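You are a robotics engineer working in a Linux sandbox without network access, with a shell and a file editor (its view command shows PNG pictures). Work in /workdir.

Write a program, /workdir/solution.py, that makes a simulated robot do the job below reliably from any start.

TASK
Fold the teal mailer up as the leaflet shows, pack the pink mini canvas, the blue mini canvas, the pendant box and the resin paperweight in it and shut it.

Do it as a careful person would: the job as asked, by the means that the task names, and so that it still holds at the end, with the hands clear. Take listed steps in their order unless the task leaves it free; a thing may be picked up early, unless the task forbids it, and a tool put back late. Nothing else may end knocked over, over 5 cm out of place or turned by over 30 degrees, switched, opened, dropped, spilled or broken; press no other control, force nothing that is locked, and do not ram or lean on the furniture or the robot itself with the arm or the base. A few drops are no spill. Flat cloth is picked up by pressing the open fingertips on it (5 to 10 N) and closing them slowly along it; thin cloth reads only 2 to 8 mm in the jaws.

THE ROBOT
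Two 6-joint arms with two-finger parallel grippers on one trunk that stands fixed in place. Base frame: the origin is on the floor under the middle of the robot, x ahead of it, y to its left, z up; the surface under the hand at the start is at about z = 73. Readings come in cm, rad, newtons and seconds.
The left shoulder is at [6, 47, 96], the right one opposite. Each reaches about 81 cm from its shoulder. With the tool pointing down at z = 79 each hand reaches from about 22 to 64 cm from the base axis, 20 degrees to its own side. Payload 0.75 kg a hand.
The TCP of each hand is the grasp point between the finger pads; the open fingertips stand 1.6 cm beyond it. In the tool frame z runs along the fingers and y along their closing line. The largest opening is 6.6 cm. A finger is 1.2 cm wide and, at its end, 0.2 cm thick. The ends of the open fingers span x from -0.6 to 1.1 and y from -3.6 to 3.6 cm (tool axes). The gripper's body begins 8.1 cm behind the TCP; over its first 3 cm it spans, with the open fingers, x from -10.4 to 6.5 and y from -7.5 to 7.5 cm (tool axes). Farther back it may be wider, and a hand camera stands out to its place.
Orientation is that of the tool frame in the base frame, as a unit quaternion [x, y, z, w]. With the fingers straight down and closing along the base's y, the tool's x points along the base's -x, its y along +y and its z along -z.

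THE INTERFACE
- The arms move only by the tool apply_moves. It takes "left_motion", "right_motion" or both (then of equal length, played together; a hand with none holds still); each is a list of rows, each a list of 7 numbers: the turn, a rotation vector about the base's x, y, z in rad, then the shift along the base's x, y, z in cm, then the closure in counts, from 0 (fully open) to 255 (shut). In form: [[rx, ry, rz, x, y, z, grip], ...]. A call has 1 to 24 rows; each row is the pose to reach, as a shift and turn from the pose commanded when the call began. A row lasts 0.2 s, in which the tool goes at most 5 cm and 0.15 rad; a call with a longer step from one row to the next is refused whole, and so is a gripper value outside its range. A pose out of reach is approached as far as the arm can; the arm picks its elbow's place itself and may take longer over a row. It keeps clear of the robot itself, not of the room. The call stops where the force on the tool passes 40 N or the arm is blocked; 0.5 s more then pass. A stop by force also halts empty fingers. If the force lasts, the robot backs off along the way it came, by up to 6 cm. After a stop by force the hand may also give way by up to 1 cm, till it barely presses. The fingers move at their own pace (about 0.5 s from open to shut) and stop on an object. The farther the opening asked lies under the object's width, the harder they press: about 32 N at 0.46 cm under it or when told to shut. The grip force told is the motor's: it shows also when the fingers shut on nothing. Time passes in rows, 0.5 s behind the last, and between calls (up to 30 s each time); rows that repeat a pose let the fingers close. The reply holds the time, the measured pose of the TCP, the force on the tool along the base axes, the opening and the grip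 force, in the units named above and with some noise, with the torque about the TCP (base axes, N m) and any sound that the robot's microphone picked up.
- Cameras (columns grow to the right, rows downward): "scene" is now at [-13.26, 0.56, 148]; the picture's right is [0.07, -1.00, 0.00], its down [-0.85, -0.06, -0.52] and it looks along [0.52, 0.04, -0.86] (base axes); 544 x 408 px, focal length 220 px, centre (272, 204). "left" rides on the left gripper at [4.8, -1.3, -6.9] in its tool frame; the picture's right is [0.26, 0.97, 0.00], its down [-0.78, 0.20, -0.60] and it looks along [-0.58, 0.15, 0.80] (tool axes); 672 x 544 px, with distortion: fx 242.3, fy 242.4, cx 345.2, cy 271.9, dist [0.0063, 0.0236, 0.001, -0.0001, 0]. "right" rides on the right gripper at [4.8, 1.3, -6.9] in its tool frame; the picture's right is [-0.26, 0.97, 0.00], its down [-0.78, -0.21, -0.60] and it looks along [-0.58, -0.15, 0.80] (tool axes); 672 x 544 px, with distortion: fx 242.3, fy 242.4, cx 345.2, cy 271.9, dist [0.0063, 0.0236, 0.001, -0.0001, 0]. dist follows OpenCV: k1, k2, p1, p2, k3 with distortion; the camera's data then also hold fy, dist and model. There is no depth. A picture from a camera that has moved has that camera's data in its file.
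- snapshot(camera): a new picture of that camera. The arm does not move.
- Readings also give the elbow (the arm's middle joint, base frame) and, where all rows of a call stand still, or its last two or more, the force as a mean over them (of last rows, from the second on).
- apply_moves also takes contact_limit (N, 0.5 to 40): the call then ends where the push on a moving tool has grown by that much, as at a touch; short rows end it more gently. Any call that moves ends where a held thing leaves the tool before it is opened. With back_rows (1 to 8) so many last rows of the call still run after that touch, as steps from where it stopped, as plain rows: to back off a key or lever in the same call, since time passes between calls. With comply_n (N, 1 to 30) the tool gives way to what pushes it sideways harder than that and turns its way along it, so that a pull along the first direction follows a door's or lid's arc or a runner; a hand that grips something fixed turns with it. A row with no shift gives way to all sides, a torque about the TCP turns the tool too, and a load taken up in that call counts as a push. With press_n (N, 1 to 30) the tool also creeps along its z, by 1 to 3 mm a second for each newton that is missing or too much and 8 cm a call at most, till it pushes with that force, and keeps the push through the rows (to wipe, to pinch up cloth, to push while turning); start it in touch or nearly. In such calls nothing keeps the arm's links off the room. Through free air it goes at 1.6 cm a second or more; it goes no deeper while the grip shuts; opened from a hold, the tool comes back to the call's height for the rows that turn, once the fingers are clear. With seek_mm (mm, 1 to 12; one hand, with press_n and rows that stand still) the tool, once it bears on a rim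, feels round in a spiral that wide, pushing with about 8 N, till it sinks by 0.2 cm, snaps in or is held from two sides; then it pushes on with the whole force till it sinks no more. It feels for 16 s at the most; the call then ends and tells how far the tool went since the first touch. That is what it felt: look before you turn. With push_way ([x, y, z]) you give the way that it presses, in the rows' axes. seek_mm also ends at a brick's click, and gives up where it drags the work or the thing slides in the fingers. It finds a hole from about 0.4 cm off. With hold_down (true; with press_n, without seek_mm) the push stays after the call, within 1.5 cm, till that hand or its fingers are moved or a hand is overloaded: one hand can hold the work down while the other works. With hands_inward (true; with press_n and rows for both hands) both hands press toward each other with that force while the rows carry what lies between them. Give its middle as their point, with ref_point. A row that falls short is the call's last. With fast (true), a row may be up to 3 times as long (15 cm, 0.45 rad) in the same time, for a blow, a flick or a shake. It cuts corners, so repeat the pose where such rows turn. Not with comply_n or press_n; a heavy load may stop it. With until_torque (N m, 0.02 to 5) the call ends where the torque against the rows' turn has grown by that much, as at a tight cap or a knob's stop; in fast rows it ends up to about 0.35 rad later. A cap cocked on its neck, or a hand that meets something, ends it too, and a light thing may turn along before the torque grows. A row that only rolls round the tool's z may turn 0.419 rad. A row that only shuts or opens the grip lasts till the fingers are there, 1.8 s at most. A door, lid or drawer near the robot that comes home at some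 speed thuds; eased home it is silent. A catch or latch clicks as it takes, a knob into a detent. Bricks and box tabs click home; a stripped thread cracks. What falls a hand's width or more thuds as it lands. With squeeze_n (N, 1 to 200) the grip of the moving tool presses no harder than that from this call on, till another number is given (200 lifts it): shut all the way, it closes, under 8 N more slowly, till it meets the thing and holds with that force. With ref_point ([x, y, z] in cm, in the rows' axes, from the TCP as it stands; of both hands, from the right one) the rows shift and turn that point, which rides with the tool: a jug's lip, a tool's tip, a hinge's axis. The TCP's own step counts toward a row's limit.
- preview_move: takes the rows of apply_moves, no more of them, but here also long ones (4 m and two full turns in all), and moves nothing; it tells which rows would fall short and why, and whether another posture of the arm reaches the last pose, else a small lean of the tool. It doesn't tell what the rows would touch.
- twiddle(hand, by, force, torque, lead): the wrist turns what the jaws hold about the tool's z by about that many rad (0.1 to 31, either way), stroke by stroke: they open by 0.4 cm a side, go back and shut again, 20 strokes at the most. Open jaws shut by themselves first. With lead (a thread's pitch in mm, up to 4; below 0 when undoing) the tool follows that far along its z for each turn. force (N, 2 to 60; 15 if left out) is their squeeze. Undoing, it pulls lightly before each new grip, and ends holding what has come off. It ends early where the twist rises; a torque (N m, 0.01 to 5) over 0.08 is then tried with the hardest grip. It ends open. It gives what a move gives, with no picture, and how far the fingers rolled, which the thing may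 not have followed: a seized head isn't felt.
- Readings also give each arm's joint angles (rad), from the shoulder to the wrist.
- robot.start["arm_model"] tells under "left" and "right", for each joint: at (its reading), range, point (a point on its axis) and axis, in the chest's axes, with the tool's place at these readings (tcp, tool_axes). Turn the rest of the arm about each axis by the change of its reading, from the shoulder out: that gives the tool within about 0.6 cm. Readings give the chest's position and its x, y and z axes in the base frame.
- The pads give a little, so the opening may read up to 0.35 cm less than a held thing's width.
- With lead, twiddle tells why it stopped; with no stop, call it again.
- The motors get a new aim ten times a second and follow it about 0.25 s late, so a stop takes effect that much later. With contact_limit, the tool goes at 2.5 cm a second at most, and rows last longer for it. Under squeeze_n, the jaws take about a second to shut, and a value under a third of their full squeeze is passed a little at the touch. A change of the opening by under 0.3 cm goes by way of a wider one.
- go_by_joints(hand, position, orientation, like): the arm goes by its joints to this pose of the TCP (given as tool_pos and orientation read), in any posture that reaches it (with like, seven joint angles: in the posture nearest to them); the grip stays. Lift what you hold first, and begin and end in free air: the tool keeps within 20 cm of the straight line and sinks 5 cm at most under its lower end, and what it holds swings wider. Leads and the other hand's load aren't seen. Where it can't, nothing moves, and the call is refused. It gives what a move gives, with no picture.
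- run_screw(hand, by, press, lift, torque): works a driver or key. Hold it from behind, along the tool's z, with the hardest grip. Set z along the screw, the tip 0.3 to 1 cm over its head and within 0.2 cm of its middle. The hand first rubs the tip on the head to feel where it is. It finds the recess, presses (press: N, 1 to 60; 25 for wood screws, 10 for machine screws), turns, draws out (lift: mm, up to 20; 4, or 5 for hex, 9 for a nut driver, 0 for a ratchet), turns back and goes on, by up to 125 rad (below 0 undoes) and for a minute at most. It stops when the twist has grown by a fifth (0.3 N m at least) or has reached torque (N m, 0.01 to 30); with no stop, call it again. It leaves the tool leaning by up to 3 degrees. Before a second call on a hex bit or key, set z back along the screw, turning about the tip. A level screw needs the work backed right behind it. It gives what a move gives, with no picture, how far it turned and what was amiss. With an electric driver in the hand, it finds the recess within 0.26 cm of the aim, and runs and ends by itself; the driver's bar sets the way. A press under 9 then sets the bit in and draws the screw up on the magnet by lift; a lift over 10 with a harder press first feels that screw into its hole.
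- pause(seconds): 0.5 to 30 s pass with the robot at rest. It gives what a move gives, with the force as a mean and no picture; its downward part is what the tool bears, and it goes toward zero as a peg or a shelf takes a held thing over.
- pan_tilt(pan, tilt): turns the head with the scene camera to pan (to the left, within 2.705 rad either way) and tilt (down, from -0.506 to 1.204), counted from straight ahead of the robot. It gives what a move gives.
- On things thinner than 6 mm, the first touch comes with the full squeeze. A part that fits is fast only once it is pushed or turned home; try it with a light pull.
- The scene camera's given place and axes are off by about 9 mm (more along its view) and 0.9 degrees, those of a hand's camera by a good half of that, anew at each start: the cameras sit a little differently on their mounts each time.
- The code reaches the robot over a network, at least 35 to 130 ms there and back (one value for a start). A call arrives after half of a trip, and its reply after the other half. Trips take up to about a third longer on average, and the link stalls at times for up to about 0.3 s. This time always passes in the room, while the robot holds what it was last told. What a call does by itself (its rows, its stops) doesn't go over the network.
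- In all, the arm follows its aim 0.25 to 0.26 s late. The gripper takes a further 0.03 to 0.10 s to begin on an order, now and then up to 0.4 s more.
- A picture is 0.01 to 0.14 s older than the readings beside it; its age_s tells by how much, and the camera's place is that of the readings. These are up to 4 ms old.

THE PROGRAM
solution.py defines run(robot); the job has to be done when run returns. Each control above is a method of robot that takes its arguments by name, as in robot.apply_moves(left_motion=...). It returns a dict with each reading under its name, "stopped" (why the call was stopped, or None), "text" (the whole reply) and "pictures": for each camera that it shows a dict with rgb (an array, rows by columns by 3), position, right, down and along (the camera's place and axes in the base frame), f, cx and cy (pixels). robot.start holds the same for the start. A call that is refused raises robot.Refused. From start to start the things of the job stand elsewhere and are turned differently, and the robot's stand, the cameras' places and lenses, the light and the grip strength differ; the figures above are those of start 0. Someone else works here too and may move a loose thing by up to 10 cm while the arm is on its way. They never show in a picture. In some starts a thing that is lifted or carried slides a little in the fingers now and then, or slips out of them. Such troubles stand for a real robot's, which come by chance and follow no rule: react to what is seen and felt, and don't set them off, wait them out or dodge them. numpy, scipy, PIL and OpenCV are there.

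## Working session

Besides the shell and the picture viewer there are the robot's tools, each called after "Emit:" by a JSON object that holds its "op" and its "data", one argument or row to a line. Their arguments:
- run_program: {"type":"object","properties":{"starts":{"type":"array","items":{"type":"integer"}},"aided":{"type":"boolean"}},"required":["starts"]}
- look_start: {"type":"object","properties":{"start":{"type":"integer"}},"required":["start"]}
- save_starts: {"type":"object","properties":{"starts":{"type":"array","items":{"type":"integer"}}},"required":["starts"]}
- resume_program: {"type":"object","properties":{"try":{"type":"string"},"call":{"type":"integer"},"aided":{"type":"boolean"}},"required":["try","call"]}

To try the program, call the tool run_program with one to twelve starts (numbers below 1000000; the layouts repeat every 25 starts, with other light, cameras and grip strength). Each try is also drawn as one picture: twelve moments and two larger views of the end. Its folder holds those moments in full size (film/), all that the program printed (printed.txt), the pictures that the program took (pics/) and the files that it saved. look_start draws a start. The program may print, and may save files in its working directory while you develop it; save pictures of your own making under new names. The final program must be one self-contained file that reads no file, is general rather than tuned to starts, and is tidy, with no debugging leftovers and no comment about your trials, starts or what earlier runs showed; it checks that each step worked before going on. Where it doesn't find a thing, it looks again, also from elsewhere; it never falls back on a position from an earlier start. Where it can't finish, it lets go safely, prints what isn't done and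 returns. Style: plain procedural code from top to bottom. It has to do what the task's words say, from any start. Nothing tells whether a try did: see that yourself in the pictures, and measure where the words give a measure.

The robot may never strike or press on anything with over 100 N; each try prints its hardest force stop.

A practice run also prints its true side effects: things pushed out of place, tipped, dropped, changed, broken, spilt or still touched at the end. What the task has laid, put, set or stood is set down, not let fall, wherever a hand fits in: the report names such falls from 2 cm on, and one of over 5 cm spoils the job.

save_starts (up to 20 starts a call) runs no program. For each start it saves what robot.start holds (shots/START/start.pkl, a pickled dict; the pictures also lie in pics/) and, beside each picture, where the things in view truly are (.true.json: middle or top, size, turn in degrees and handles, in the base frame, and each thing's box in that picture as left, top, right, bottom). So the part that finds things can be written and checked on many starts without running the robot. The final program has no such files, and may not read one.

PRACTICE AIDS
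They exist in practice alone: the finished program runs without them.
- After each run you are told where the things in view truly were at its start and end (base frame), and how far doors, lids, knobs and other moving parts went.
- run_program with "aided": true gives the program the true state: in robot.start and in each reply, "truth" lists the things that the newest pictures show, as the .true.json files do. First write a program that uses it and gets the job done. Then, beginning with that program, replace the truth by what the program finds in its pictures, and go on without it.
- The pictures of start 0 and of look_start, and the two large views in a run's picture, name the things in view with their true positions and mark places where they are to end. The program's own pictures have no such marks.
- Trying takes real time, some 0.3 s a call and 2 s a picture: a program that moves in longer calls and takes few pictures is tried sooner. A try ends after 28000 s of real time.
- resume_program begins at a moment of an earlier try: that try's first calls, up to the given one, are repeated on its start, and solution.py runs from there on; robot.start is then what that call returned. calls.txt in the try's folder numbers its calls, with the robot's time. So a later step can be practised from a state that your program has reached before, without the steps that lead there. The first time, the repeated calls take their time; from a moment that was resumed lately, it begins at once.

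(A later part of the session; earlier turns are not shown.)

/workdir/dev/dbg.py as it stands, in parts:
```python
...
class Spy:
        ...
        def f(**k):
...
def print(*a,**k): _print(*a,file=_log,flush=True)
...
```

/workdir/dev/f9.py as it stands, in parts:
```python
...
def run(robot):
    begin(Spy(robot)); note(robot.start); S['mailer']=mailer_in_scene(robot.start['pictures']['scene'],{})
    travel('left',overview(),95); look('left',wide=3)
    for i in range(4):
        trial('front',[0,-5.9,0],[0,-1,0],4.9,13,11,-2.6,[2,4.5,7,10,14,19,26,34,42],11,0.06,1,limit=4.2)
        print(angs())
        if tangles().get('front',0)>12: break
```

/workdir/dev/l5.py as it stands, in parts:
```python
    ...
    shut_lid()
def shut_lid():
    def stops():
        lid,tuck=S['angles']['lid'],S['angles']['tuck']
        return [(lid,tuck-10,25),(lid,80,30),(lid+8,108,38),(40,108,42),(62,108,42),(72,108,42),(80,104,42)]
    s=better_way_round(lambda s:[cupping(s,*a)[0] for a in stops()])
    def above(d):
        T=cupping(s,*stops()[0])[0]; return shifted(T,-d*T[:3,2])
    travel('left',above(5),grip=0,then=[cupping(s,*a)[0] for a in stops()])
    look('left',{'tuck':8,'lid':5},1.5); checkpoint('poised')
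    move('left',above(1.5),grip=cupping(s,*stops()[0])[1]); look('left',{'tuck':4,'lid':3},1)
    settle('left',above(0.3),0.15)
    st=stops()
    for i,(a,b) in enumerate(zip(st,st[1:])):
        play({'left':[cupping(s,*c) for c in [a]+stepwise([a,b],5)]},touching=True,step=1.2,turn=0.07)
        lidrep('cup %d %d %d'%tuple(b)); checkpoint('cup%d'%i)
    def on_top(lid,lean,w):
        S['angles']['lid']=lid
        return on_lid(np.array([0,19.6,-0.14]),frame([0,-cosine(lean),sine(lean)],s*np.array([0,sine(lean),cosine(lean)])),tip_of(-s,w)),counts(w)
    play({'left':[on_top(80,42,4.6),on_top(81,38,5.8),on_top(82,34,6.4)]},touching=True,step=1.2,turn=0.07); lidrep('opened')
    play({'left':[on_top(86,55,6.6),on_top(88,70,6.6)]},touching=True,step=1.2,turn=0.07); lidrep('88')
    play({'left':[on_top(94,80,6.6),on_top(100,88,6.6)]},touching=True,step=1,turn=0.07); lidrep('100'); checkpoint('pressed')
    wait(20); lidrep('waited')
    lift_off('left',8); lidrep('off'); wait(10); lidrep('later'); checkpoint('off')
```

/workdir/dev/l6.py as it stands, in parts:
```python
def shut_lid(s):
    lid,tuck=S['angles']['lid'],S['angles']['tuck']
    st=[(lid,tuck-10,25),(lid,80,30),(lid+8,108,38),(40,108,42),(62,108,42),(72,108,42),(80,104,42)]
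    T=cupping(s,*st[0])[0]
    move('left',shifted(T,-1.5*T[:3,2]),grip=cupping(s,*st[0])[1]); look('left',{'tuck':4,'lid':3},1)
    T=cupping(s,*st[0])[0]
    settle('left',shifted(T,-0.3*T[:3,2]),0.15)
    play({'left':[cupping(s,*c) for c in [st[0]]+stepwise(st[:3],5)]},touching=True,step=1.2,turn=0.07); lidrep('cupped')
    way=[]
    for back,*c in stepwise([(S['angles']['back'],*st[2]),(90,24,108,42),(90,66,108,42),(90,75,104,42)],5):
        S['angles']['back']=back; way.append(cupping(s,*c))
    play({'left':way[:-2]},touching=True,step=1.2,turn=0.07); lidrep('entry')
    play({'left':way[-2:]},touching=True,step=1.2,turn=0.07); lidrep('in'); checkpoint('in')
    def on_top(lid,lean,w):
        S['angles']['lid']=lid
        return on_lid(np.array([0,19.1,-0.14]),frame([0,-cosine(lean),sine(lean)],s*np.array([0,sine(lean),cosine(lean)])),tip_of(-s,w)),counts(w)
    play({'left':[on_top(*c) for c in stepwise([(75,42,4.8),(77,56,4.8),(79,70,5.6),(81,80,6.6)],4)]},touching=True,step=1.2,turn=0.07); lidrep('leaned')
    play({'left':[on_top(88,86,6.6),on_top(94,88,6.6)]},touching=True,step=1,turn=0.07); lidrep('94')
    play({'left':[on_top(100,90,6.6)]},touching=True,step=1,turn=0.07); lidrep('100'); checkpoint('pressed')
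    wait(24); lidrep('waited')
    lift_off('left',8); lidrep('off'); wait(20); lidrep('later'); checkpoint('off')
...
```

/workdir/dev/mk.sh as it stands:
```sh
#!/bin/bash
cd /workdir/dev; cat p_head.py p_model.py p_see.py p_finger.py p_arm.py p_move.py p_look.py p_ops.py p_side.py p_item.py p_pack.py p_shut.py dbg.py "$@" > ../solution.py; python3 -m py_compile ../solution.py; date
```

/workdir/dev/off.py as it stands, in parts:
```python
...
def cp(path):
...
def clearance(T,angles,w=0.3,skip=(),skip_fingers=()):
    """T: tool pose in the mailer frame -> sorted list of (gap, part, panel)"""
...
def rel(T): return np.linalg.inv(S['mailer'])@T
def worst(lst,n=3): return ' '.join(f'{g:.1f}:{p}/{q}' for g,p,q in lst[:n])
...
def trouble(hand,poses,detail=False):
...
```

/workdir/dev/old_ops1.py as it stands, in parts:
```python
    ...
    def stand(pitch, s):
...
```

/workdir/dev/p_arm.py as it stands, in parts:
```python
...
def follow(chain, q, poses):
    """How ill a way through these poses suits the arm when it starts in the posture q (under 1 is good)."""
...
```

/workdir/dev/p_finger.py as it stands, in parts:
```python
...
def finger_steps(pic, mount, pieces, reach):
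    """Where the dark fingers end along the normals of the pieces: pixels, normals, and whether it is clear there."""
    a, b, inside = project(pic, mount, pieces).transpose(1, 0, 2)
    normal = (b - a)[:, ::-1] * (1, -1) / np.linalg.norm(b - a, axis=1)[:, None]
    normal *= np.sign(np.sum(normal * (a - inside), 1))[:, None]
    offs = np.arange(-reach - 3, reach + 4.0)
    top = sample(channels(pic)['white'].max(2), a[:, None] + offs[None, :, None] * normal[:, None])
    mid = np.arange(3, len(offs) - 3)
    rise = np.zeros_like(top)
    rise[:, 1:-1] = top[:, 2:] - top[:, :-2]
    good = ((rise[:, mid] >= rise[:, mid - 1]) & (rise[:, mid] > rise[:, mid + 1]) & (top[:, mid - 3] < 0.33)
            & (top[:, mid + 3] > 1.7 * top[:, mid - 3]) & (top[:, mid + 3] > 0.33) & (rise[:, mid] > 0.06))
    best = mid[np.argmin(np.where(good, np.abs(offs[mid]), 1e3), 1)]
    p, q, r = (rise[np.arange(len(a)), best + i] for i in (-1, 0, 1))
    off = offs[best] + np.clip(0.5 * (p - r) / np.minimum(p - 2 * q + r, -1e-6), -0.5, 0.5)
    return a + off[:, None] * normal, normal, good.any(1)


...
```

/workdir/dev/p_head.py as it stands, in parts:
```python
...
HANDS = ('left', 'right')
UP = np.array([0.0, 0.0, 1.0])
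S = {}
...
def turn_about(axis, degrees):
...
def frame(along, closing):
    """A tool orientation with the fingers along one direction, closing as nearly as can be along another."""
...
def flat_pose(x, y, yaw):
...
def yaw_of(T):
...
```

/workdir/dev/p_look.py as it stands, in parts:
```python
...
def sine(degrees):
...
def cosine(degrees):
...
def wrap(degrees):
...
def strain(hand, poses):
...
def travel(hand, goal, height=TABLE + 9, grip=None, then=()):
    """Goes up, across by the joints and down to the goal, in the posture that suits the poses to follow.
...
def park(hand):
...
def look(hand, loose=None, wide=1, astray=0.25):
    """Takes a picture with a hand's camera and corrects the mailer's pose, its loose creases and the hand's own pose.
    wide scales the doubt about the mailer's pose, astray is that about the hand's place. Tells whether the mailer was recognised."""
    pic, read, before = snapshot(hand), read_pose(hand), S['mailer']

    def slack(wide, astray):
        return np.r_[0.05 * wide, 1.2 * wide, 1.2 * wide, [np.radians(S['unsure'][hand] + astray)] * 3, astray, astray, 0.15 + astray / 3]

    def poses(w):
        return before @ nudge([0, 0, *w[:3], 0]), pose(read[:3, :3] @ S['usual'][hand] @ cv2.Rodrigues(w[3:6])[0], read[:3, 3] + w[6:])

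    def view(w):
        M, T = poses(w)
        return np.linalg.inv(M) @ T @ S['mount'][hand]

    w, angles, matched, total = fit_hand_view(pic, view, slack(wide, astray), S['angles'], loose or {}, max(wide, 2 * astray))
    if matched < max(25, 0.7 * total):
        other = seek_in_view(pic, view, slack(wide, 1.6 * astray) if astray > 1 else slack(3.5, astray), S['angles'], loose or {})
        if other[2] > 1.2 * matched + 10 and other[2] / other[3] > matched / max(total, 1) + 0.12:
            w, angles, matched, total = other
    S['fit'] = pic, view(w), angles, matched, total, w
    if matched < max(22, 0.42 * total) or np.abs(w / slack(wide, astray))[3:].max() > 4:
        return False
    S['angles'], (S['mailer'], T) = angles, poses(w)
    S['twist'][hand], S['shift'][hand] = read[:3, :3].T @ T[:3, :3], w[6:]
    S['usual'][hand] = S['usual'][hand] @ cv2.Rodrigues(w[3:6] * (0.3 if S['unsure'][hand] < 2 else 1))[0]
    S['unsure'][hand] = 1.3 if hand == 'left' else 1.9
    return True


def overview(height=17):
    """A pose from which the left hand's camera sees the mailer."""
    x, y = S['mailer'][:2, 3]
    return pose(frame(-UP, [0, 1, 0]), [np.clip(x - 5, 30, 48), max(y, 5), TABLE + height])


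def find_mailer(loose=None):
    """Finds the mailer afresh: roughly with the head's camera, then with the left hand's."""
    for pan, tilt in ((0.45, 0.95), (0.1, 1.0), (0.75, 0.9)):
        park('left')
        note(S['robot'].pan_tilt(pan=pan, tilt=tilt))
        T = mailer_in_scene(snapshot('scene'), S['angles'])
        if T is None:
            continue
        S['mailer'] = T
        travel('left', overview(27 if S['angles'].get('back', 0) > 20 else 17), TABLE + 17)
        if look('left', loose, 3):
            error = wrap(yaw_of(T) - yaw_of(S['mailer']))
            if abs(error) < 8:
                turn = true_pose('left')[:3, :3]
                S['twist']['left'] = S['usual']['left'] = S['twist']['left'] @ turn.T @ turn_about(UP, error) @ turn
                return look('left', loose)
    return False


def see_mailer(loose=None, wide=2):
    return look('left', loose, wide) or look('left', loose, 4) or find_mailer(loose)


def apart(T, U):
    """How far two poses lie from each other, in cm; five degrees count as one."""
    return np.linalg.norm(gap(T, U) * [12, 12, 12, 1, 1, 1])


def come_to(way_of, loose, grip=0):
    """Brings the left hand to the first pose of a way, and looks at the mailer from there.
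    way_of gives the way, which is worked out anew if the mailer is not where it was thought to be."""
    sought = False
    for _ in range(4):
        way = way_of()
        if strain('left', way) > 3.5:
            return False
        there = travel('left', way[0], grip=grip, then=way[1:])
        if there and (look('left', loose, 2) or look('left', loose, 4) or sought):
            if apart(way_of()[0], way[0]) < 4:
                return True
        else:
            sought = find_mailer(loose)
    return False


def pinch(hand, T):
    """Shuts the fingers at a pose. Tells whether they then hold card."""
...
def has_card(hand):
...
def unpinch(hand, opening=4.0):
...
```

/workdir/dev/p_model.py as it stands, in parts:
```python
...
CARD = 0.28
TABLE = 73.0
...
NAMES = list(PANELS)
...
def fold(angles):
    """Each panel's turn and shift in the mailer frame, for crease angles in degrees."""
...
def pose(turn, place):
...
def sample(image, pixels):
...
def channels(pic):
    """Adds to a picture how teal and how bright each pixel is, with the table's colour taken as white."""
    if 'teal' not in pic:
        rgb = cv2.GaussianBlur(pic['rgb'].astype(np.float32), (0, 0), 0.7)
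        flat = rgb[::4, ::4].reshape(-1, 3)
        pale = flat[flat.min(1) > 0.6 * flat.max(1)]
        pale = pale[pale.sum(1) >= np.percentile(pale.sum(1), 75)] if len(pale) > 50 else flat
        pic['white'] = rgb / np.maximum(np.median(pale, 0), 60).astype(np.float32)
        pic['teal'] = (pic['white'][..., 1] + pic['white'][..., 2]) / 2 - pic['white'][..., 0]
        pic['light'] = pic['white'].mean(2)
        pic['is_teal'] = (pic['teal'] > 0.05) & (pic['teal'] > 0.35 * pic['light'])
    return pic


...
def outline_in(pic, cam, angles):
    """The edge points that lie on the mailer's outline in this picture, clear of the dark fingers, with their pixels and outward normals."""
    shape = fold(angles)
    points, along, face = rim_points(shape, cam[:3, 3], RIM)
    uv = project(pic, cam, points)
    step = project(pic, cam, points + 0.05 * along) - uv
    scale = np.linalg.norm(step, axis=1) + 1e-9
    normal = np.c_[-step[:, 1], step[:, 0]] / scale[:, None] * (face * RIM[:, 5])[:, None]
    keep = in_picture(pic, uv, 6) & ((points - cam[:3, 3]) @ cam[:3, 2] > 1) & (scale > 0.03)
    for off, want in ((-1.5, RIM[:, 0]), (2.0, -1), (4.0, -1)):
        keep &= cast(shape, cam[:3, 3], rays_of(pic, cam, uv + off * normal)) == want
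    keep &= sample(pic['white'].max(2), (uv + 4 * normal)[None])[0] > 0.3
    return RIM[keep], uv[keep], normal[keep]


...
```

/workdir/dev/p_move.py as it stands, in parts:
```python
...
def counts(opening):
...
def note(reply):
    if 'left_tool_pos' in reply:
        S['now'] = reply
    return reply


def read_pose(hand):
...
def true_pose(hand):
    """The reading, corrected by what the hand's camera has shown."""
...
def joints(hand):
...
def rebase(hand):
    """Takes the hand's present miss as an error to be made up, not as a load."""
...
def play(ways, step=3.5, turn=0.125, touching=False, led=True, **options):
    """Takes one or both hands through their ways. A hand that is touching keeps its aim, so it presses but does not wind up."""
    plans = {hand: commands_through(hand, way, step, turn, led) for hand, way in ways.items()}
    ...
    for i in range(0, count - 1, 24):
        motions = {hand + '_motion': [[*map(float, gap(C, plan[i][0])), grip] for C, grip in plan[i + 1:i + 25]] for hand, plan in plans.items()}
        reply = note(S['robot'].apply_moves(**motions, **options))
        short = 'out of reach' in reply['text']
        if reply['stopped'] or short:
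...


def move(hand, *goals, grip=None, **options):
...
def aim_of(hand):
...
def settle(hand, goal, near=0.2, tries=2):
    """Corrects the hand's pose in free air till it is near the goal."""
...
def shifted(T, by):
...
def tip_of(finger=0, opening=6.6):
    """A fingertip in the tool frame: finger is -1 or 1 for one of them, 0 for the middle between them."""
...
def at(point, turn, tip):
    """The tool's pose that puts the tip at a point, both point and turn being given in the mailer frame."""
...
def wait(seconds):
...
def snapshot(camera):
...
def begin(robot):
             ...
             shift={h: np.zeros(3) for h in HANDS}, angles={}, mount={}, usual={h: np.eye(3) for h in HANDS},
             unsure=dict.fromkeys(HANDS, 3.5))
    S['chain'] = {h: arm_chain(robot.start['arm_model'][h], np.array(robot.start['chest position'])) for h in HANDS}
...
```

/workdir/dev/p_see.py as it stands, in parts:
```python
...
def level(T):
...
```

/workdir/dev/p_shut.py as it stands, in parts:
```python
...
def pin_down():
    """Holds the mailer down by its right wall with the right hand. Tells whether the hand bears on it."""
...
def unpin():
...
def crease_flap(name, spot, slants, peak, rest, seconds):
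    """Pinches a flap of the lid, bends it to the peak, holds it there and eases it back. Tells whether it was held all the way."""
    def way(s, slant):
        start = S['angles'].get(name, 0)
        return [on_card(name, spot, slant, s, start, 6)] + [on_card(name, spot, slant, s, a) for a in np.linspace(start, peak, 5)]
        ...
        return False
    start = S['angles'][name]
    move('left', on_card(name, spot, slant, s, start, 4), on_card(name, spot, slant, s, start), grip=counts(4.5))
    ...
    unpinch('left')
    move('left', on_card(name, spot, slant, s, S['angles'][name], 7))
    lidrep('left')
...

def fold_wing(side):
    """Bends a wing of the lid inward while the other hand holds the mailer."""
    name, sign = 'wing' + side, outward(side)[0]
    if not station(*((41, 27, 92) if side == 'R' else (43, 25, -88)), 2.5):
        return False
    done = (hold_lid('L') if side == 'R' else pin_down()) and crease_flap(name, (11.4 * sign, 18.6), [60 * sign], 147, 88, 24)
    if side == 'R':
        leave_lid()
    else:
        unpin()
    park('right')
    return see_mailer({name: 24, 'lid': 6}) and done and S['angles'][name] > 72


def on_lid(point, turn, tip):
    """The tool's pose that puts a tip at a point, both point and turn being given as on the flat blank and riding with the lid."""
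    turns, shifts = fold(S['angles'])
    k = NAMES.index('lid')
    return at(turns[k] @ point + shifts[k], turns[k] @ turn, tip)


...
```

```bash
cd /workdir/dev; python3 - <<'E'
s=open('p_model.py').read()
s=s.replace('''    keep &= sample(pic['white'].max(2), (uv + 4 * normal)[None])[0] > 0.3
''','''    keep &= sample(pic['bright'], np.array([uv + off * normal for off in (3, 6, 10)])).max(0) > 0.3
''').replace('''        pic['light'] = pic['white'].mean(2)
''','''        pic['light'], pic['bright'] = pic['white'].mean(2), pic['white'].max(2)
''')
open('p_model.py','w').write(s)
s=open('p_finger.py').read().replace("channels(pic)['white'].max(2)","channels(pic)['bright']"); open('p_finger.py','w').write(s)
s=open('p_move.py').read()
s=s.replace('''             unsure=dict.fromkeys(HANDS, 3.5))''','''             looked={}, clicks=0)''')
s=s.replace('''        S['now'] = reply
''','''        S['now'] = reply
        S['clicks'] += sum(line.count('click') for line in reply['text'].split('\\n') if line.startswith('heard'))
''')
s=s.replace('''        reply = note(S['robot'].apply_moves(**motions, **options))
''','''        reply = note(S['robot'].apply_moves(**motions, **options))
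''')
open('p_move.py','w').write(s)
s=open('p_look.py').read()
s=s.replace('''    pic, read, before = snapshot(hand), read_pose(hand), S['mailer']
''','''    pic, read, before = snapshot(hand), read_pose(hand), S['mailer']
    unsure = 1.3 + min(1.2, 0.5 * np.abs(joints(hand) - S['looked'][hand]).max()) if hand in S['looked'] else 3.5
''').replace("np.radians(S['unsure'][hand] + astray)","np.radians(unsure + astray)")
s=s.replace("(0.3 if S['unsure'][hand] < 2 else 1)","(0.3 if hand in S['looked'] else 1)").replace("    S['unsure'][hand] = 1.3 if hand == 'left' else 1.9\n","    S['looked'][hand] = joints(hand)\n")
s=s.replace("matched < max(22, 0.42 * total)","matched < max(18, 0.4 * total)")
a=s.index('def see_mailer'); b=s.index('def apart')
s=s[:a]+'''def see_mailer(loose=None, wide=2):
    """Looks for the mailer from where the left hand is, then from above, then afresh."""
    return look('left', loose, wide) or (travel('left', overview(), TABLE + 17) and look('left', loose, wide)) or find_mailer(loose)


'''+s[b:]
s=s.replace("if there and (look('left', loose, 2) or look('left', loose, 4) or sought):","if there and (look('left', loose, 0.8) or sought):")
s=s.replace('''def overview(height=17):
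    """A pose from which the left hand's camera sees the mailer."""
    x, y = S['mailer'][:2, 3]
''','''def overview():
    """A pose from which the left hand's camera sees the mailer."""
    x, y = S['mailer'][:2, 3]
    height = 27 if S['angles'].get('back', 0) > 20 and S['angles'].get('lid', 0) < 60 else 17
''').replace("overview(27 if S['angles'].get('back', 0) > 20 else 17)","overview()")
s=s.replace('''                S['twist']['left'] = S['usual']['left'] = S['twist']['left'] @ turn.T @ turn_about(UP, error) @ turn
                return look('left', loose)''','''                S['twist']['left'] = S['usual']['left'] = S['twist']['left'] @ turn.T @ turn_about(UP, error) @ turn
                look('left', loose)
            return True''')
open('p_look.py','w').write(s)
E
cat > p_ops.py <<'E'


# ---------------------------------------------------------------- sliding the flat blank
HUB = (38.5, 39.0)


def pressing(force):
    return {'press_n': force, 'push_way': [0, 0, -1], 'touching': True}


def press_down(hand, T, force, **options):
    """Sets the fingertips down at a pose and presses."""
    move(hand, shifted(T, UP * 1.2))
    settle(hand, shifted(T, UP * 1.2), 0.15)
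    move(hand, shifted(T, UP * 0.1), step=1)
    return move(hand, *[aim_of(hand)] * 5, **pressing(force), **options)


def lift_off(hand, by=5, grip=None, **options):
    move(hand, shifted(aim_of(hand), UP * 1.2), touching=True, grip=grip, **options)
    rebase(hand)
    move(hand, shifted(aim_of(hand), UP * by))


def middle_of(M):
    """The point about which the flat blank turns in the least room, and its yaw."""
    return np.array([*(M @ [0, 5, 0, 1])[:2], yaw_of(M)])


def ride(stops):
    """Mailer poses, a small step apart, through stops of its middle and yaw."""
    way = []
    for a, b in zip(stops, stops[1:]):
        a, b = np.array(a), np.array(b)
        count = int(max(np.linalg.norm(b[:2] - a[:2]) / 2.5, abs(b[2] - a[2]) / 6)) + 1
        way += [flat_pose(*(a + (b - a) * i / count)) @ pose(np.eye(3), [0, -5, 0]) for i in range(1, count + 1)]
    return way


def drag(spots, shift, turn):
    """Presses the open fingertips on one of these spots of the flat blank and drags it. The fingers slip, so they go farther than it should."""
    def stroke(spot, s):
        start = middle_of(S['mailer'])
        way = [S['mailer']] + ride([start, start + [*(1.15 * shift), turn]])
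        turns = [turn_about(UP, turn * f) @ frame(-UP, [0, s, 0]) for f in np.linspace(-0.3, 0.7, len(way))]
        return [M @ pose(R, [*spot, CARD] - R @ tip_of()) for M, R in zip(way, turns)]

    def cost(choice):
        way = stroke(*choice)
        return strain('left', way[::3] + way[-1:]) + max(0, 33 - min(T[0, 3] for T in way)) + 0.02 * np.linalg.norm(choice[0])

    choice = min([(spot, s) for spot in spots for s in (1, -1)], key=cost)
    before = S['mailer']
    travel('left', shifted(stroke(*choice)[0], UP * 7), grip=0)
    if not see_mailer() or apart(before, S['mailer']) > 3 or true_pose('left')[2, 3] > TABLE + 12:
        return
    way = stroke(*choice)
    press_down('left', way[0], 7)
    sunk = aim_of('left')[2, 3] - way[0][2, 3]
    move('left', *[shifted(T, UP * sunk) for T in way[1:]], step=2.6, turn=0.14, led=False, **pressing(7))
    lift_off('left')
    find_mailer()


def bring_blank():
    """Drags the flat blank to where it can be turned, and turns it till its front crease points roughly along the arm."""
    for _ in range(12):
        x, y, yaw = middle_of(S['mailer'])
        shift = np.array(HUB) - (x, y)
        turn = min((wrap(goal - yaw) for goal in (-22, 183)), key=abs)
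        if np.linalg.norm(shift) > (4 if abs(turn) > 22 else 6):
            drag([(0, 0), (0, 8), (0, 16), (7, 0), (-7, 0), (14, 0), (-14, 0), (0, -7)], shift, 0)
        elif abs(turn) > 22:
            drag([(12.2 * a, 5.9 * b) for a in (1, -1) for b in (1, -1)], shift, np.clip(turn, -60, 60))
        else:
            return True
    return False


# ---------------------------------------------------------------- bending flaps
# A hinge is a point on a crease and the way the flat flap points from it, in the mailer frame.
FRONT = (np.array([-2.4, -5.9, 0]), np.array([0, -1.0, 0]))
NOTCH = (np.array([0, -5.9, 0]), FRONT[1])
EAR = (np.array([9.5, 8.3, 0]), np.array([1.0, 0, 0]))


def angle_of(name):
    return S['angles'].get(name, 0.0)


def outward(side):
    return np.array([1.0 if side == 'R' else -1.0, 0, 0])


def stepwise(stops, size=8):
    """Points between the stops, a small step apart."""
    stops = np.array(stops, float)
    return [a + (b - a) * f for a, b in zip(stops, stops[1:]) for f in np.linspace(0, 1, int(np.abs(b - a).max() / size) + 2)[1:]]


def rolled(out, s, roll):
    """The tool's turn with the fingers across a crease, leaning inward by roll; the finger s is the outer one."""
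    return frame(-UP * cosine(roll) + out * sine(roll), s * (out * cosine(roll) + UP * sine(roll)))


def on_flap(hinge, s, angle, radius=2.9):
    """The tool's pose with the fingers along a flap that stands at this angle, and their tips this far from the crease."""
    crease, out = hinge
    return at(crease + UP * CARD / 2 + radius * (out * cosine(angle) + UP * sine(angle)), rolled(out, s, angle - 90), tip_of())


def better_way_round(way_of):
    """Which of the left hand's two ways round suits a way; way_of gives the poses for each."""
    return min((1, -1), key=lambda s: strain('left', way_of(s)))


def lift_edge(hinge, name, depth):
    """Raises a flat flap: one fingertip presses behind its crease, the other catches its edge, and the hand rolls over.
    Tells whether a finger then fits under it."""
    crease, out = hinge
    spot = crease - out * min(6.35 - depth, 1.45)
    s = better_way_round(lambda s: [at(spot + UP * 4, rolled(out, s, r), tip_of(-s)) for r in (0, 42, -50)])

    def over(height, roll=-2.6):
        return at(spot + UP * height, rolled(out, s, roll), tip_of(-s))

    if not come_to(lambda: [over(4), over(0, 42)], {name: 8}):
        return False
    if angle_of(name) > 15:
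        return True
    held = 0
    if press_down('left', over(0.2), 13, led=False):
        move('left', aim_of('left'), aim_of('left'), grip=counts(depth - 0.7), squeeze_n=11, led=False, **pressing(13))
        tip = tip_of(-s, S['now']['left_grip_width'])
        pivot = (np.linalg.inv(S['mailer']) @ aim_of('left') @ [*tip, 1])[:3]
        for roll in (2, 4.5, 7, 10, 14, 19, 26, 34, 42):
            pivot[2] = (np.linalg.inv(S['mailer']) @ aim_of('left') @ [*tip, 1])[2]
            move('left', at(pivot - out * 0.06 * (roll + 2.6), rolled(out, s, roll), tip), turn=0.06, led=False, **pressing(13))
            if S['now']['left_grip_force'] < 3:
                break
            held = roll
    S['angles'][name] = max(angle_of(name), 0.68 * held - 7)
    lift_off('left', 4, grip=0, squeeze_n=200)
    move('left', over(7, 0))
    return see_mailer({name: 14}) and held >= 26 and angle_of(name) > 11


def take_flap(hinge, name, s, then=list):
    """Pinches a raised flap; then gives the poses that are to follow. Tells whether the hand holds it."""
    crease, out = hinge
    angle = max(angle_of(name), 52)

    def scoop(reach, height, roll=-58, opening=6.6):
        return at(crease + out * reach + UP * height, rolled(out, s, roll), tip_of(s, opening))

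    if angle_of(name) < 42:
        if not come_to(lambda: [scoop(8, 3), scoop(2.6, 0.5), on_flap(hinge, s, 90), *then()], {name: 6}):
            return False
        move('left', scoop(6.5, 0.5))
        settle('left', scoop(6.5, 0.5))
        move('left', scoop(2.6, 0.5), step=1.5)
        play({'left': [(scoop(2.6 - 0.3 * f, 0.5 + 2 * f, -58 + 13 * f, 6.6 * (1 - f)), int(255 * f)) for f in np.linspace(0.1, 1, 8)]},
             touching=True, squeeze_n=200)
        angle = 45
        move('left', *[on_flap(hinge, s, angle)] * 3, grip=255, touching=True)
    else:
        if not come_to(lambda: [on_flap(hinge, s, angle, 8.5), on_flap(hinge, s, angle), *then()], {}, counts(4.5)):
            return False
        move('left', on_flap(hinge, s, angle, 7), on_flap(hinge, s, angle))
        pinch('left', on_flap(hinge, s, angle))
    if has_card('left'):
        S['angles'][name] = angle
        return True
    unpinch('left', 6.6)
    move('left', on_flap(hinge, s, max(angle, 52), 9))
    see_mailer({name: 30})
    return False


def bend(hinge, name, s, to):
    """Turns the held flap about its crease. Tells whether the hand still has it."""
    way = [on_flap(hinge, s, a) for a, in stepwise([[angle_of(name)], [to]])]
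    S['angles'][name] = to
    return move('left', *way, touching=True, turn=0.09) and has_card('left')


def leave_flap(hinge, name, s, rest):
    """Eases the held flap back to where it will rest, and lets go."""
    bend(hinge, name, s, rest)
    unpinch('left', 4.5)
    move('left', on_flap(hinge, s, rest, 9))


# ---------------------------------------------------------------- carrying the mailer by its front wall
def carry_way(goal, by):
    """The mailer's poses on its way to a goal, turning by so many degrees. It swings out to turn, away from the things on the table."""
    if angle_of('back') < 40:
        a, b = middle_of(S['mailer']), middle_of(goal)
        b[2] = a[2] + by
        return ride([a, *([(*HUB, a[2]), (*HUB, b[2])] if abs(by) > 40 else []), b])
    start = np.array([*S['mailer'][:2, 3], yaw_of(S['mailer'])])
    end = np.array([*goal[:2, 3], start[2] + by])
    count = int(max(np.linalg.norm((end - start)[:2]) / 2.5, abs(by) / 6)) + 1
    swing_out = np.array([0, max(0, 31 - (start[1] + end[1]) / 2) * min(1, abs(by) / 90), 0])
    return [flat_pose(*(start + (end - start) * f + swing_out * sine(180 * f))) for f in np.linspace(0, 1, count + 1)[1:]]


def carried(s, goal, by):
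    """The hand's poses that slide the mailer to a goal, turning it by about so many degrees."""
    grasp = np.linalg.inv(S['mailer']) @ on_flap(FRONT, s, max(angle_of('front'), 80))
    return [M @ grasp for M in carry_way(goal, by + wrap(yaw_of(goal) - yaw_of(S['mailer']) - by))]


def slide(s, goal, by):
    """Slides the mailer by the held front wall."""
    grasp = np.linalg.inv(S['mailer']) @ on_flap(FRONT, s, max(angle_of('front'), 80))
    move('left', *carried(s, goal, by), touching=True)
    S['mailer'] = level(true_pose('left') @ np.linalg.inv(grasp))
    S['angles']['front'] = max(angle_of('front'), 80)


def leave_front(s):
    """Lets go of the front wall. While the side walls do not hold it yet, it is first stood upright."""
    if angle_of('outerR') < 80:
        bend(FRONT, 'front', s, 94)
    leave_flap(FRONT, 'front', s, 87)
    S['angles']['front'] = 84 if angle_of('outerR') < 80 else 87


def carry(goal):
    """Slides the mailer toward a goal: all the way, or half of it if the arm cannot turn it so far in one go."""
    def cost(choice):
        way = carried(*choice)
        return strain('left', [on_flap(FRONT, choice[0], 84, 8.5)] + way[::3] + way[-1:]) + abs(choice[2]) / 400

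    by = wrap(yaw_of(goal) - yaw_of(S['mailer']))
    turns = [by] + [by - 360 * np.sign(by)] * int(abs(by) > 150)
    choice = min([(s, goal, turn) for s in (1, -1) for turn in turns], key=cost)
    if cost(choice) > 1.8 and abs(by) > 60:
        choice = min([(s, flat_pose(42, 36, yaw_of(S['mailer']) + turn / 2), turn / 2) for s in (1, -1) for turn in turns], key=cost)
    if take_flap(FRONT, 'front', choice[0], lambda: carried(*choice)[::3]):
        slide(*choice)
        leave_front(choice[0])
        see_mailer()


def station(x, y, yaw, near=3):
    """Brings the mailer to a place. Tells whether it then stands there."""
    for tries in range(5):
        if apart(S['mailer'], flat_pose(x, y, yaw)) < near + 0.5 * tries:
            return True
        carry(flat_pose(x, y, yaw))
    return False


# ---------------------------------------------------------------- the front and back walls and their ears
BACK_STATION = (49, 46, 84)


def fold_front():
    """Lifts the front wall's edge, bends the wall far over till the crease has set, and slides the blank on by it."""
    for _ in range(12):
        if angle_of('front') > 11 or (bring_blank() and lift_edge(NOTCH, 'front', 4.9)):
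            break
    else:
        return False
    goal = flat_pose(*BACK_STATION)
    by = wrap(yaw_of(goal) - yaw_of(S['mailer']))

    def onward(s):
        return [on_flap(FRONT, s, a) for a in (147, 84)] + carried(s, goal, by)[::3]

    s = better_way_round(lambda s: [on_flap(FRONT, s, a) for a in (32, 90)] + onward(s))
    if not take_flap(FRONT, 'front', s, lambda: onward(s)[:2]):
        return False
    bend(FRONT, 'front', s, 147)
    wait(24)
    held = bend(FRONT, 'front', s, 84)
    if held:
        slide(s, goal, by)
    leave_front(s)
    return see_mailer({'front': 6 if held else 60}) and held and angle_of('front') > 70


def wall_of(ear):
    return 'front' if ear[0] == 'f' else 'back'


def on_ear(ear, s, slant, wall, angle, back=0.0):
    """The tool's pose on an ear, for these angles of its wall and itself. The fingers come over its top edge, or slanted from its tip."""
    sx, sy = outward(ear[-1])[0], 1 if ear[0] == 'b' else -1
    turns, shifts = fold({wall_of(ear): wall, ear: angle})
    k, out = NAMES.index(ear), np.array([sx * sine(slant), sy * cosine(slant), 0])
    return at(turns[k] @ (np.array([sx * 11.7, sy * 8.9, 0]) + back * out) + shifts[k], turns[k] @ frame(-out, s * UP), tip_of())


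def work_ear(ear, stops, slants):
    """Pinches an ear and takes it through these angles of its wall and itself, waiting where a crease is to set.
    Tells whether both then stand."""
    wall = wall_of(ear)

    def now():
        return angle_of(wall), angle_of(ear)

    def way(s, slant):
        return [on_ear(ear, s, slant, *now(), 7)] + [on_ear(ear, s, slant, *a) for a in [now()] + stops]

    s, slant = min([(s, slant) for s in (1, -1) for slant in slants], key=lambda c: strain('left', way(*c)))
    if not come_to(lambda: way(s, slant), {ear: 6, wall: 5, 'lid': 2}, counts(4.5)):
        return False
    move('left', on_ear(ear, s, slant, *now(), 4.5), on_ear(ear, s, slant, *now()))
    held = pinch('left', on_ear(ear, s, slant, *now()))
    for stop in stops:
        if held:
            move('left', *[shifted(on_ear(ear, s, slant, *a), UP * 0.3) for a in stepwise([now(), stop])], touching=True, turn=0.09)
            S['angles'].update({wall: stop[0], ear: stop[1]})
            held = has_card('left')
        if held and max(stop) > 120:
            wait(24 if stop[0] > 120 else 10)
    unpinch('left', 5.5)
    move('left', on_ear(ear, s, slant, *now(), 1.5), shifted(on_ear(ear, s, slant - 15 * (slant > 30), *now(), 3), 3.5 * UP))
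    if held:
        S['angles'].update({wall: 76, ear: 74})
    return see_mailer({ear: 14, wall: 6, 'lid': 2} if held else {ear: 42, wall: 42}) and held and min(now()) > 52


def fold_back():
    """Raises the back wall by its right ear, and folds that ear in."""
    if angle_of('back') < 40 and angle_of('bearR') < 42:
        for _ in range(10):
            if station(*BACK_STATION, 3.5) and (angle_of('bearR') > 11 or lift_edge(EAR, 'bearR', 5.4)):
                break
        else:
            return False
        s = better_way_round(lambda s: [on_flap(EAR, s, a) for a in (32, 90, 115)])
        if not take_flap(EAR, 'bearR', s):
            return False
        bend(EAR, 'bearR', s, 110)
        leave_flap(EAR, 'bearR', s, 55)
        see_mailer({'bearR': 14})
    stops = [(45, 25)] * (angle_of('back') < 40) + [(90, 0), (143, -18), (62, 0), (62, 142), (82, 86)]
    return station(*BACK_STATION, 5) and work_ear('bearR', stops, [50])


def fold_ear(ear):
    if ear == 'bearL':
        return station(45, 43, 92) and work_ear(ear, [(62, 0), (62, 142), (82, 86)], [50])
    return station(40, 43, 88, 4) and work_ear(ear, [(62, 0), (62, 142), (86, 86)], [0, 20, 40])
E
cat > p_side.py <<'E'


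# ---------------------------------------------------------------- the side walls
SIDE_STATIONS = {'R': (41, 28, 90), 'L': (41.5, 28.5, -132)}


def tipped(side, slope):
    """The mailer's pose when it is tipped up on a side wall's crease."""
    out = outward(side)
    turn = turn_about(np.cross(UP, out), slope)
    return S['mailer'] @ pose(turn, out * 9.82 - turn @ out * 9.82)


def crease_sides():
    """Tips the mailer up on each side wall in turn, so that both then stand off the table."""
    goal, onward = flat_pose(40, 40, 90), flat_pose(*SIDE_STATIONS['R'])
    if not station(40, 40, 90, 9):
        return False
    s = better_way_round(lambda s: [on_flap(FRONT, s, 80, 8.5)] + carried(s, goal, 0))
    if not take_flap(FRONT, 'front', s):
        return False
    slide(s, goal, 0)
    grasp = np.linalg.inv(S['mailer']) @ on_flap(FRONT, s, angle_of('front'))
    for side in 'RL':
        if has_card('left') and angle_of('outer' + side) < 14:
            move('left', *[tipped(side, a) @ grasp for a in np.linspace(0, 68, 13)[1:]], touching=True, turn=0.09)
            wait(20)
            move('left', *[tipped(side, a) @ grasp for a in np.linspace(68, 0, 12)[1:]], touching=True, turn=0.09)
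            S['angles']['outer' + side] = 30
    if has_card('left'):
        slide(s, onward, 0)
    leave_front(s)
    return see_mailer({'front': 3, 'outerR': 18, 'outerL': 18}) and min(angle_of('outerR'), angle_of('outerL')) > 12


def on_wing(side, gap=0.0):
    turns, shifts = fold(S['angles'])
    k, out = NAMES.index('lid'), outward(side)
    away = out * cosine(24) + np.array([0, sine(24), 0])
    return at(turns[k] @ (np.array([8.9 * out[0], 18.5, 0]) + gap * away) + shifts[k], turns[k] @ frame(-away, -out[0] * UP), tip_of())


def hold_lid(side):
    """Pinches the lid with the right hand, across a wing's crease. Tells whether the hand holds it."""
    if not travel('right', on_wing(side, 9), TABLE + 14, grip=0, then=[on_wing(side)]):
        return False
    settle('right', on_wing(side, 9))
    if not look('right', {'back': 1, 'lid': 1}, 0.1, 1.5):
        return False
    move('right', on_wing(side, 7), on_wing(side))
    S['held'] = np.linalg.inv(S['mailer']) @ on_wing(side), angle_of('back'), S['mailer']
    return pinch('right', on_wing(side))


def lean_lid(to):
    """Turns the held lid about the back wall's crease."""
    grasp, start, M = S['held']
    turn = turn_about([1, 0, 0], to - start)
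    crease = np.array([0, 5.9, CARD / 2])
    S['angles']['back'] = min(to, 86)
    move('right', shifted(M @ pose(turn, crease - turn @ crease) @ grasp, -0.8 * UP), touching=True, turn=0.06)


def leave_lid():
    unpinch('right', 6.6)
    T = aim_of('right')
    move('right', shifted(T, -9 * T[:3, 2]), shifted(T, -14 * T[:3, 2] + 5 * UP))


def pitched(out, lean, pitch):
    """The tool's turn across a side wall, with its camera toward the lid and its wrist pitched toward the front."""
    return rolled(out, int(out[0]), lean) @ turn_about([0, 1, 0], pitch)


def corner(finger=0, opening=6.6):
    return np.array([-0.2, finger * opening / 2, 1.64])


def by_side(side, x, y, z, lean, pitch=28, opening=0.0):
    """The tool's pose and grip that put the inner fingertip at a point beside a side wall."""
    out = outward(side)
    return at(out * x + [0, y, z], pitched(out, lean, pitch), corner(-int(out[0]), opening)), counts(opening)


def astride(side, z, pitch):
    return at(outward(side) * 9.55 + [0, 4.2, z], pitched(outward(side), 0, pitch), corner())


def roll_side(side):
    """Pushes a side flap upright with the shut fingers, then opens them astride the wall and rolls its inner half down over the ears."""
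    start = angle_of('outer' + side)

    def under(a):
        return by_side(side, 9.3 + 12.2 * cosine(a), 2.5 + a / 50, max(12.2 * sine(a) - 2.4, 1.0), -25 - a / 10, 10 + a / 5)

    def round_top(d):
        return by_side(side, 9.82 + 2.3 * cosine(d) + 0.25 * sine(d), 4, 5.96 + 2.3 * sine(d) - 0.25 * cosine(d), -32)

    def across(t, lean):
        r = np.interp(t, (30, 65), (3.6, 5.2))
        x, z = 9.14 - r * cosine(t) - 0.2 * sine(t), 5.96 - r * sine(t) + 0.2 * cosine(t)
        return by_side(side, x, 4, z, lean, opening=(9.9 - x) / cosine(lean) if lean < 0 else (9.9 - x) * cosine(lean) + (5.96 - z) * sine(lean))

    soft = {'touching': True, 'squeeze_n': 14, 'step': 0.5, 'turn': 0.06}
    play({'left': [by_side(side, 22.8, 2.5, 8, -27, 10), by_side(side, 22.8, 2.5, max(12.2 * sine(start) - 3.8, 1.0), -27, 10)]})
    play({'left': [under(a) for a in np.linspace(start - 3, 65, 6)]}, step=2, touching=True)
    play({'left': [round_top(d) for d in (90, 110, 130, 150, 165)]}, step=1.2, touching=True)
    play({'left': [by_side(side, x, 4, z, lean, opening=w) for x, z, lean, w in ((7, 7.4, -20, 3), (5.8, 7.5, -20, 5.2), (5.8, 7.5, -28, 5.2))]},
         step=0.7, turn=0.08, touching=True)
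    play({'left': [across(*a) for a in ((-20, -28), (-20, -28), (-10, -20), (0, -12), (10, -4), (20, 4), (32, 9), (44, 9))]}, **soft)
    play({'left': [across(*a) for a in ((52, 6), (60, 3), (66, 0), (66, 0))]}, **soft)
    move('left', astride(side, 0.9, 28), touching=True, step=0.5, turn=0.05)
    move('left', *[aim_of('left')] * 5, grip=255, squeeze_n=200, touching=True)


def press_home(side):
    """Presses the doubled wall down with the fingers' rail while they squeeze it and let go again, so that its tabs find their slots."""
    def lower(*stops):
        move('left', *[astride(side, z, pitch) for z, pitch in stops for _ in range(2)], touching=True, step=0.5, turn=0.05)

    move('left', *[aim_of('left')] * 3, grip=255, squeeze_n=4, touching=True)
    lower((2.2, 40), (1.7, 45), (1.0, 47))
    move('left', *[aim_of('left')] * 5, grip=255, squeeze_n=22, touching=True)
    move('left', *[aim_of('left')] * 4, grip=counts(2.2), squeeze_n=200, touching=True)
    lower((0.6, 47))
    lower((2.5, 40))


def close_side(side):
    """Folds a side wall over the ears while the right hand holds the lid. Tells whether its tabs clicked home."""
    outer, other = 'outer' + side, 'R' if side == 'L' else 'L'

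    def way():
        return [by_side(side, 22.5, 2.5, 11, -27, 10)[0], by_side(side, 12, 4, 8, -32)[0], astride(side, 1, 47)]

    if not (station(*SIDE_STATIONS[side], 2) and come_to(way, {outer: 12, 'back': 2 if angle_of('outer' + other) > 80 else 6}, 255)):
        return False
    clicks = S['clicks']
    if hold_lid(other):
        lean_lid(85)
        look('left', {outer: 4, 'back': 2, 'lid': 2}, 0.8)
        roll_side(side)
        if angle_of('outer' + other) < 80:
            lean_lid(94)
        for _ in range(3):
            if not 0.5 < S['now']['left_grip_width'] < 1.4:
                break
            press_home(side)
            if S['clicks'] >= clicks + 2:
                break
            move('left', astride(side, 1.6, 28), touching=True, step=0.5, turn=0.05)
            move('left', *[aim_of('left')] * 5, grip=255, squeeze_n=200, touching=True)
        unpinch('left', 3.0)
        leave_lid()
        move('left', astride(side, 3.5, 25), astride(side, 9, 25))
        S['angles'].update({'fear' + side: 90, 'bear' + side: 90})
    else:
        leave_lid()
    if S['clicks'] > clicks:
        S['angles'].update({outer: 90, 'top' + side: 82, 'inner' + side: 98, 'back': 85, 'front': 87})
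        return see_mailer({'lid': 3})
    see_mailer({outer: 60, 'top' + side: 42, 'inner' + side: 60, 'back': 6})
    return False
E
python3 - <<'E'
s=open('p_shut.py').read()
import re
s=re.sub(r"\n *(rep|lidrep|print)\(.*","",s)
a=s.index('def fold_wing'); b=s.index('def on_lid')
s=s[:a]+'''def fold_wing(side):
    """Bends a wing of the lid inward while the other hand holds the mailer."""
    name, sign = 'wing' + side, outward(side)[0]
    if not station(*((41, 27, 92) if side == 'R' else (43, 25, -88)), 2):
        return False
    done = (hold_lid('L') if side == 'R' else pin_down()) and crease_flap(name, (11.4 * sign, 18.6), [60 * sign], 147, 88, 24)
    if side == 'R':
        leave_lid()
    else:
        unpin()
    park('right')
    return see_mailer({name: 12 if done else 48, 'lid': 4}, 1.2) and done and angle_of(name) > 68


def fold_tuck():
    done = station(43, 33, -28) and crease_flap('tuck', (0, 25.7), [0, 15, -15], 112, 56, 0.5)
    return see_mailer({'tuck': 24, 'lid': 6}) and done and angle_of('tuck') > 30


'''+s[b:]
s=s.replace("S['angles'].get(name, 0)","angle_of(name)").replace("start = S['angles'][name]","start = angle_of(name)").replace("s, S['angles'][name], 7)","s, angle_of(name), 7)")
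s+='''

def shut_lid():
    """Holds the tuck flap bent in with one finger while the other brings the lid down, then presses the lid home."""
    def stops():
        back, lid, tuck = angle_of('back'), angle_of('lid'), angle_of('tuck')
        return [(back, lid, tuck - 10, 25), (back, lid, 80, 30), (back, lid + 8, 108, 38), (90, max(lid + 12, 24), 109, 42), (90, 66, 109, 42), (90, 71, 106, 42)]

    def poised(s, back):
        T = cupping(s, *stops()[0])[0]
        return shifted(T, -back * T[:3, 2])

    def on_top(lid, lean, opening):
        turn = frame([0, -cosine(lean), sine(lean)], s * np.array([0, sine(lean), cosine(lean)]))
        return on_lid(90, lid, np.array([0, 19.1, -0.14]), turn, tip_of(-s, opening)), counts(opening)

    if not station(43, 34, -26, 4):
        return False
    s = better_way_round(lambda s: [cupping(s, *stop)[0] for stop in stops()])
    if not come_to(lambda: [poised(s, 5)] + [cupping(s, *stop)[0] for stop in stops()], {'tuck': 6, 'lid': 4}):
        return False
    move('left', poised(s, 1.5), grip=cupping(s, *stops()[0])[1])
    look('left', {'tuck': 4, 'lid': 3}, 0.8)
    settle('left', poised(s, 0.3), 0.15)
    gently = {'touching': True, 'step': 1.2, 'turn': 0.07}
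    if play({'left': [cupping(s, *stop) for stop in stops()[:1] + stepwise(stops(), 5)]}, **gently):
        if play({'left': [on_top(*stop) for stop in stepwise([(71, 42, 4.8), (75, 56, 4.8), (78, 70, 5.6), (81, 80, 6.6), (96, 88, 6.6)], 4)]}, **gently):
            wait(15)
    lift_off('left', 8, grip=0)
    S['angles'].update(back=90, lid=90, tuck=90)
    travel('left', at([0, -14, 13], frame([0, 1, -0.9], [s, 0, 0]), tip_of()), TABLE + 22)
    if look('left', {'lid': 4}) and angle_of('lid') > 82:
        return True
    S['angles'].update(lid=35, tuck=60)
    find_mailer({'lid': 30, 'tuck': 18})
    return False
'''
a=s.index('def on_lid'); b=s.index('def shut_lid')
s=s[:a]+'''def on_lid(back, lid, point, turn, tip):
    """The tool's pose that puts a tip at a point, both point and turn being given as on the flat blank and riding with the lid."""
    turns, shifts = fold({'back': back, 'lid': lid})
    k = NAMES.index('lid')
    return at(turns[k] @ point + shifts[k], turns[k] @ turn, tip)


def cupping(s, back, lid, tuck, lean):
    """The pose and grip that put one fingertip on the lid's back and the other on the tuck flap's, the hand leaning toward the lid's back."""
    tip = np.array([0, 23.15 + 3.5 * cosine(tuck) + 0.14 * sine(tuck), 3.5 * sine(tuck) - 0.14 * cosine(tuck)])
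    along, closing = np.array([0, -cosine(lean), sine(lean)]), np.array([0, sine(lean), cosine(lean)])
    opening = np.clip((tip[2] + 0.14) / closing[2] + np.interp(tuck, (70, 100), (1.2, 0)), 0, 6.6)
    return on_lid(back, lid, tip, frame(along, s * closing), tip_of(s, opening)), counts(opening)


'''+s[b:]
open('p_shut.py','w').write(s)
E
cat > t46.py <<'E'
exec(open('off.py').read())
cp('082_start14/cp_tuck')
def rng(name,st,f,offs=((0,0,0),(3,0,0),(-3,0,0),(0,3,0),(0,-3,0),(0,0,12),(0,0,-12))):
    r=[]
    for d in offs:
        S['mailer']=flat_pose(*(np.array(st)+d)); r.append(f())
    print(name,' '.join('%.1f'%x for x in r))
def ear(e,now,stops,sl):
    def w(s,slant):
        return [on_ear(e,s,slant,*now,7)]+[on_ear(e,s,slant,*a) for a in [now]+stops]+[on_ear(e,s,slant,*stops[-1],1.5),shifted(on_ear(e,s,slant-15*(slant>30),*stops[-1],3),3.5*UP)]
    return lambda:min(trouble('left',w(s,x)) for s in (1,-1) for x in sl)
S['angles']={'front':84}
rng('bearR',BACK_STATION,ear('bearR',(0,55),[(45,25),(90,0),(143,-18),(62,0),(62,142),(82,86)],[50]))
rng('bearL',(45,43,92),ear('bearL',(75,0),[(62,0),(62,142),(82,86)],[50]))
for e in ('fearL','fearR'): rng(e,(40,43,88),ear(e,(80,0),[(62,0),(62,142),(86,86)],[0,20,40]))
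S['mailer']=flat_pose(*BACK_STATION)
for a in ((90,0),(120,-10),(143,-18),(143,-25),(62,142),(82,86)):
    print(a,worst(clearance(rel(shifted(on_ear('bearR',-1,50,*a),0.3*UP)),{'front':84,'back':a[0],'bearR':a[1]},skip_fingers=('bearR',)),3))
for e,s in (('bearR',-1),('bearL',1)):
    print(e,worst(clearance(rel(shifted(on_ear(e,s,35,82,86,3),3.5*UP)),{'front':84,'back':77,e:74},5.5),3))
def front():
    goal=flat_pose(*BACK_STATION); by=wrap(yaw_of(goal)-yaw_of(S['mailer']))
    return min(trouble('left',[on_flap(FRONT,s,a) for a in (32,90,147,84)]+carried(s,goal,by)[::3]) for s in (1,-1))
O=((0,0,0),(5,0,0),(-5,0,0),(0,5,0),(0,-5,0),(0,0,22),(0,0,-22))
for yaw in (-22,183):
    c=np.array(HUB)-5*np.array([-sine(yaw),cosine(yaw)]); rng('front%d'%yaw,(*c,yaw),front,O)
S['angles']={'front':84,'back':80}
def tip():
    return min(trouble('left',[tipped(sd,a)@np.linalg.inv(S['mailer'])@on_flap(FRONT,s,80) for sd,a in (('R',0),('R',34),('R',68),('R',0),('L',34),('L',68))]) for s in (1,-1))
rng('tip',(40,40,90),tip)
for sd in 'RL':
    rng('side'+sd,SIDE_STATIONS[sd],lambda:trouble('left',[by_side(sd, 22.5, 2.5, 11, -27, 10)[0], by_side(sd, 22.5, 2.5, 2, -27, 10)[0],by_side(sd, 12, 4, 8, -32)[0], astride(sd, 1, 47)]))
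    rng(' hold',SIDE_STATIONS[sd],lambda:trouble('right',[on_wing('L' if sd=='R' else 'R',d) for d in (9,0)]))
rng('check',(43,34,-26),lambda:min(trouble('left',[at([0, -14, 13], frame([0, 1, -0.9], [s, 0, 0]), tip_of())]) for s in (-1,)))
rng('check+',(43,34,-26),lambda:min(trouble('left',[at([0, -14, 13], frame([0, 1, -0.9], [s, 0, 0]), tip_of())]) for s in (1,)))
E
python3 t46.py
```

```text
bearR 1.3 6.6 0.8 5.3 0.9 1.1 7.1
bearL 0.1 0.1 0.1 0.1 0.1 0.1 0.5
fearL 0.1 0.4 0.1 0.1 0.1 0.1 0.1
fearR 0.1 0.1 0.1 0.1 0.1 0.0 0.1
(90, 0) 0.7:cube/wingR 1.8:f+/back 1.8:f-/back
(120, -10) 0.7:cube/wingR 1.8:f+/back 1.8:f-/back
(143, -18) 0.9:cube/wingR 1.8:f-/back 1.8:rail/innerR
(143, -25) 1.2:cube/wingR 1.8:f-/back 1.9:f+/back
(62, 142) 0.0:rail/lid 0.9:f-/back 1.1:f-/lid
(82, 86) 1.7:box/fearR 1.8:box/front 1.8:f+/back
bearR 2.3:wrist/front 2.4:box/front 2.5:wrist/fearR
bearL 2.3:wrist/front 2.4:box/front 2.5:wrist/fearL
front-22 0.6 0.1 2.1 0.6 0.6 0.2 3.4
front183 0.1 0.1 0.1 0.1 0.1 0.1 0.1
tip 0.9 4.4 0.3 0.4 3.3 7.7 0.1
sideR 0.0 0.0 0.1 0.0 0.1 0.1 0.0
 hold 0.2 0.2 0.8 0.2 0.2 0.2 1.4
sideL 0.6 13.8 0.3 0.7 0.5 0.3 8.1
 hold 0.4 0.2 1.3 0.4 0.5 0.1 2.2
check 0.1 0.1 0.1 0.1 0.1 0.1 0.1
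check+ 0.1 0.1 0.1 0.1 0.1 0.1 0.3
```

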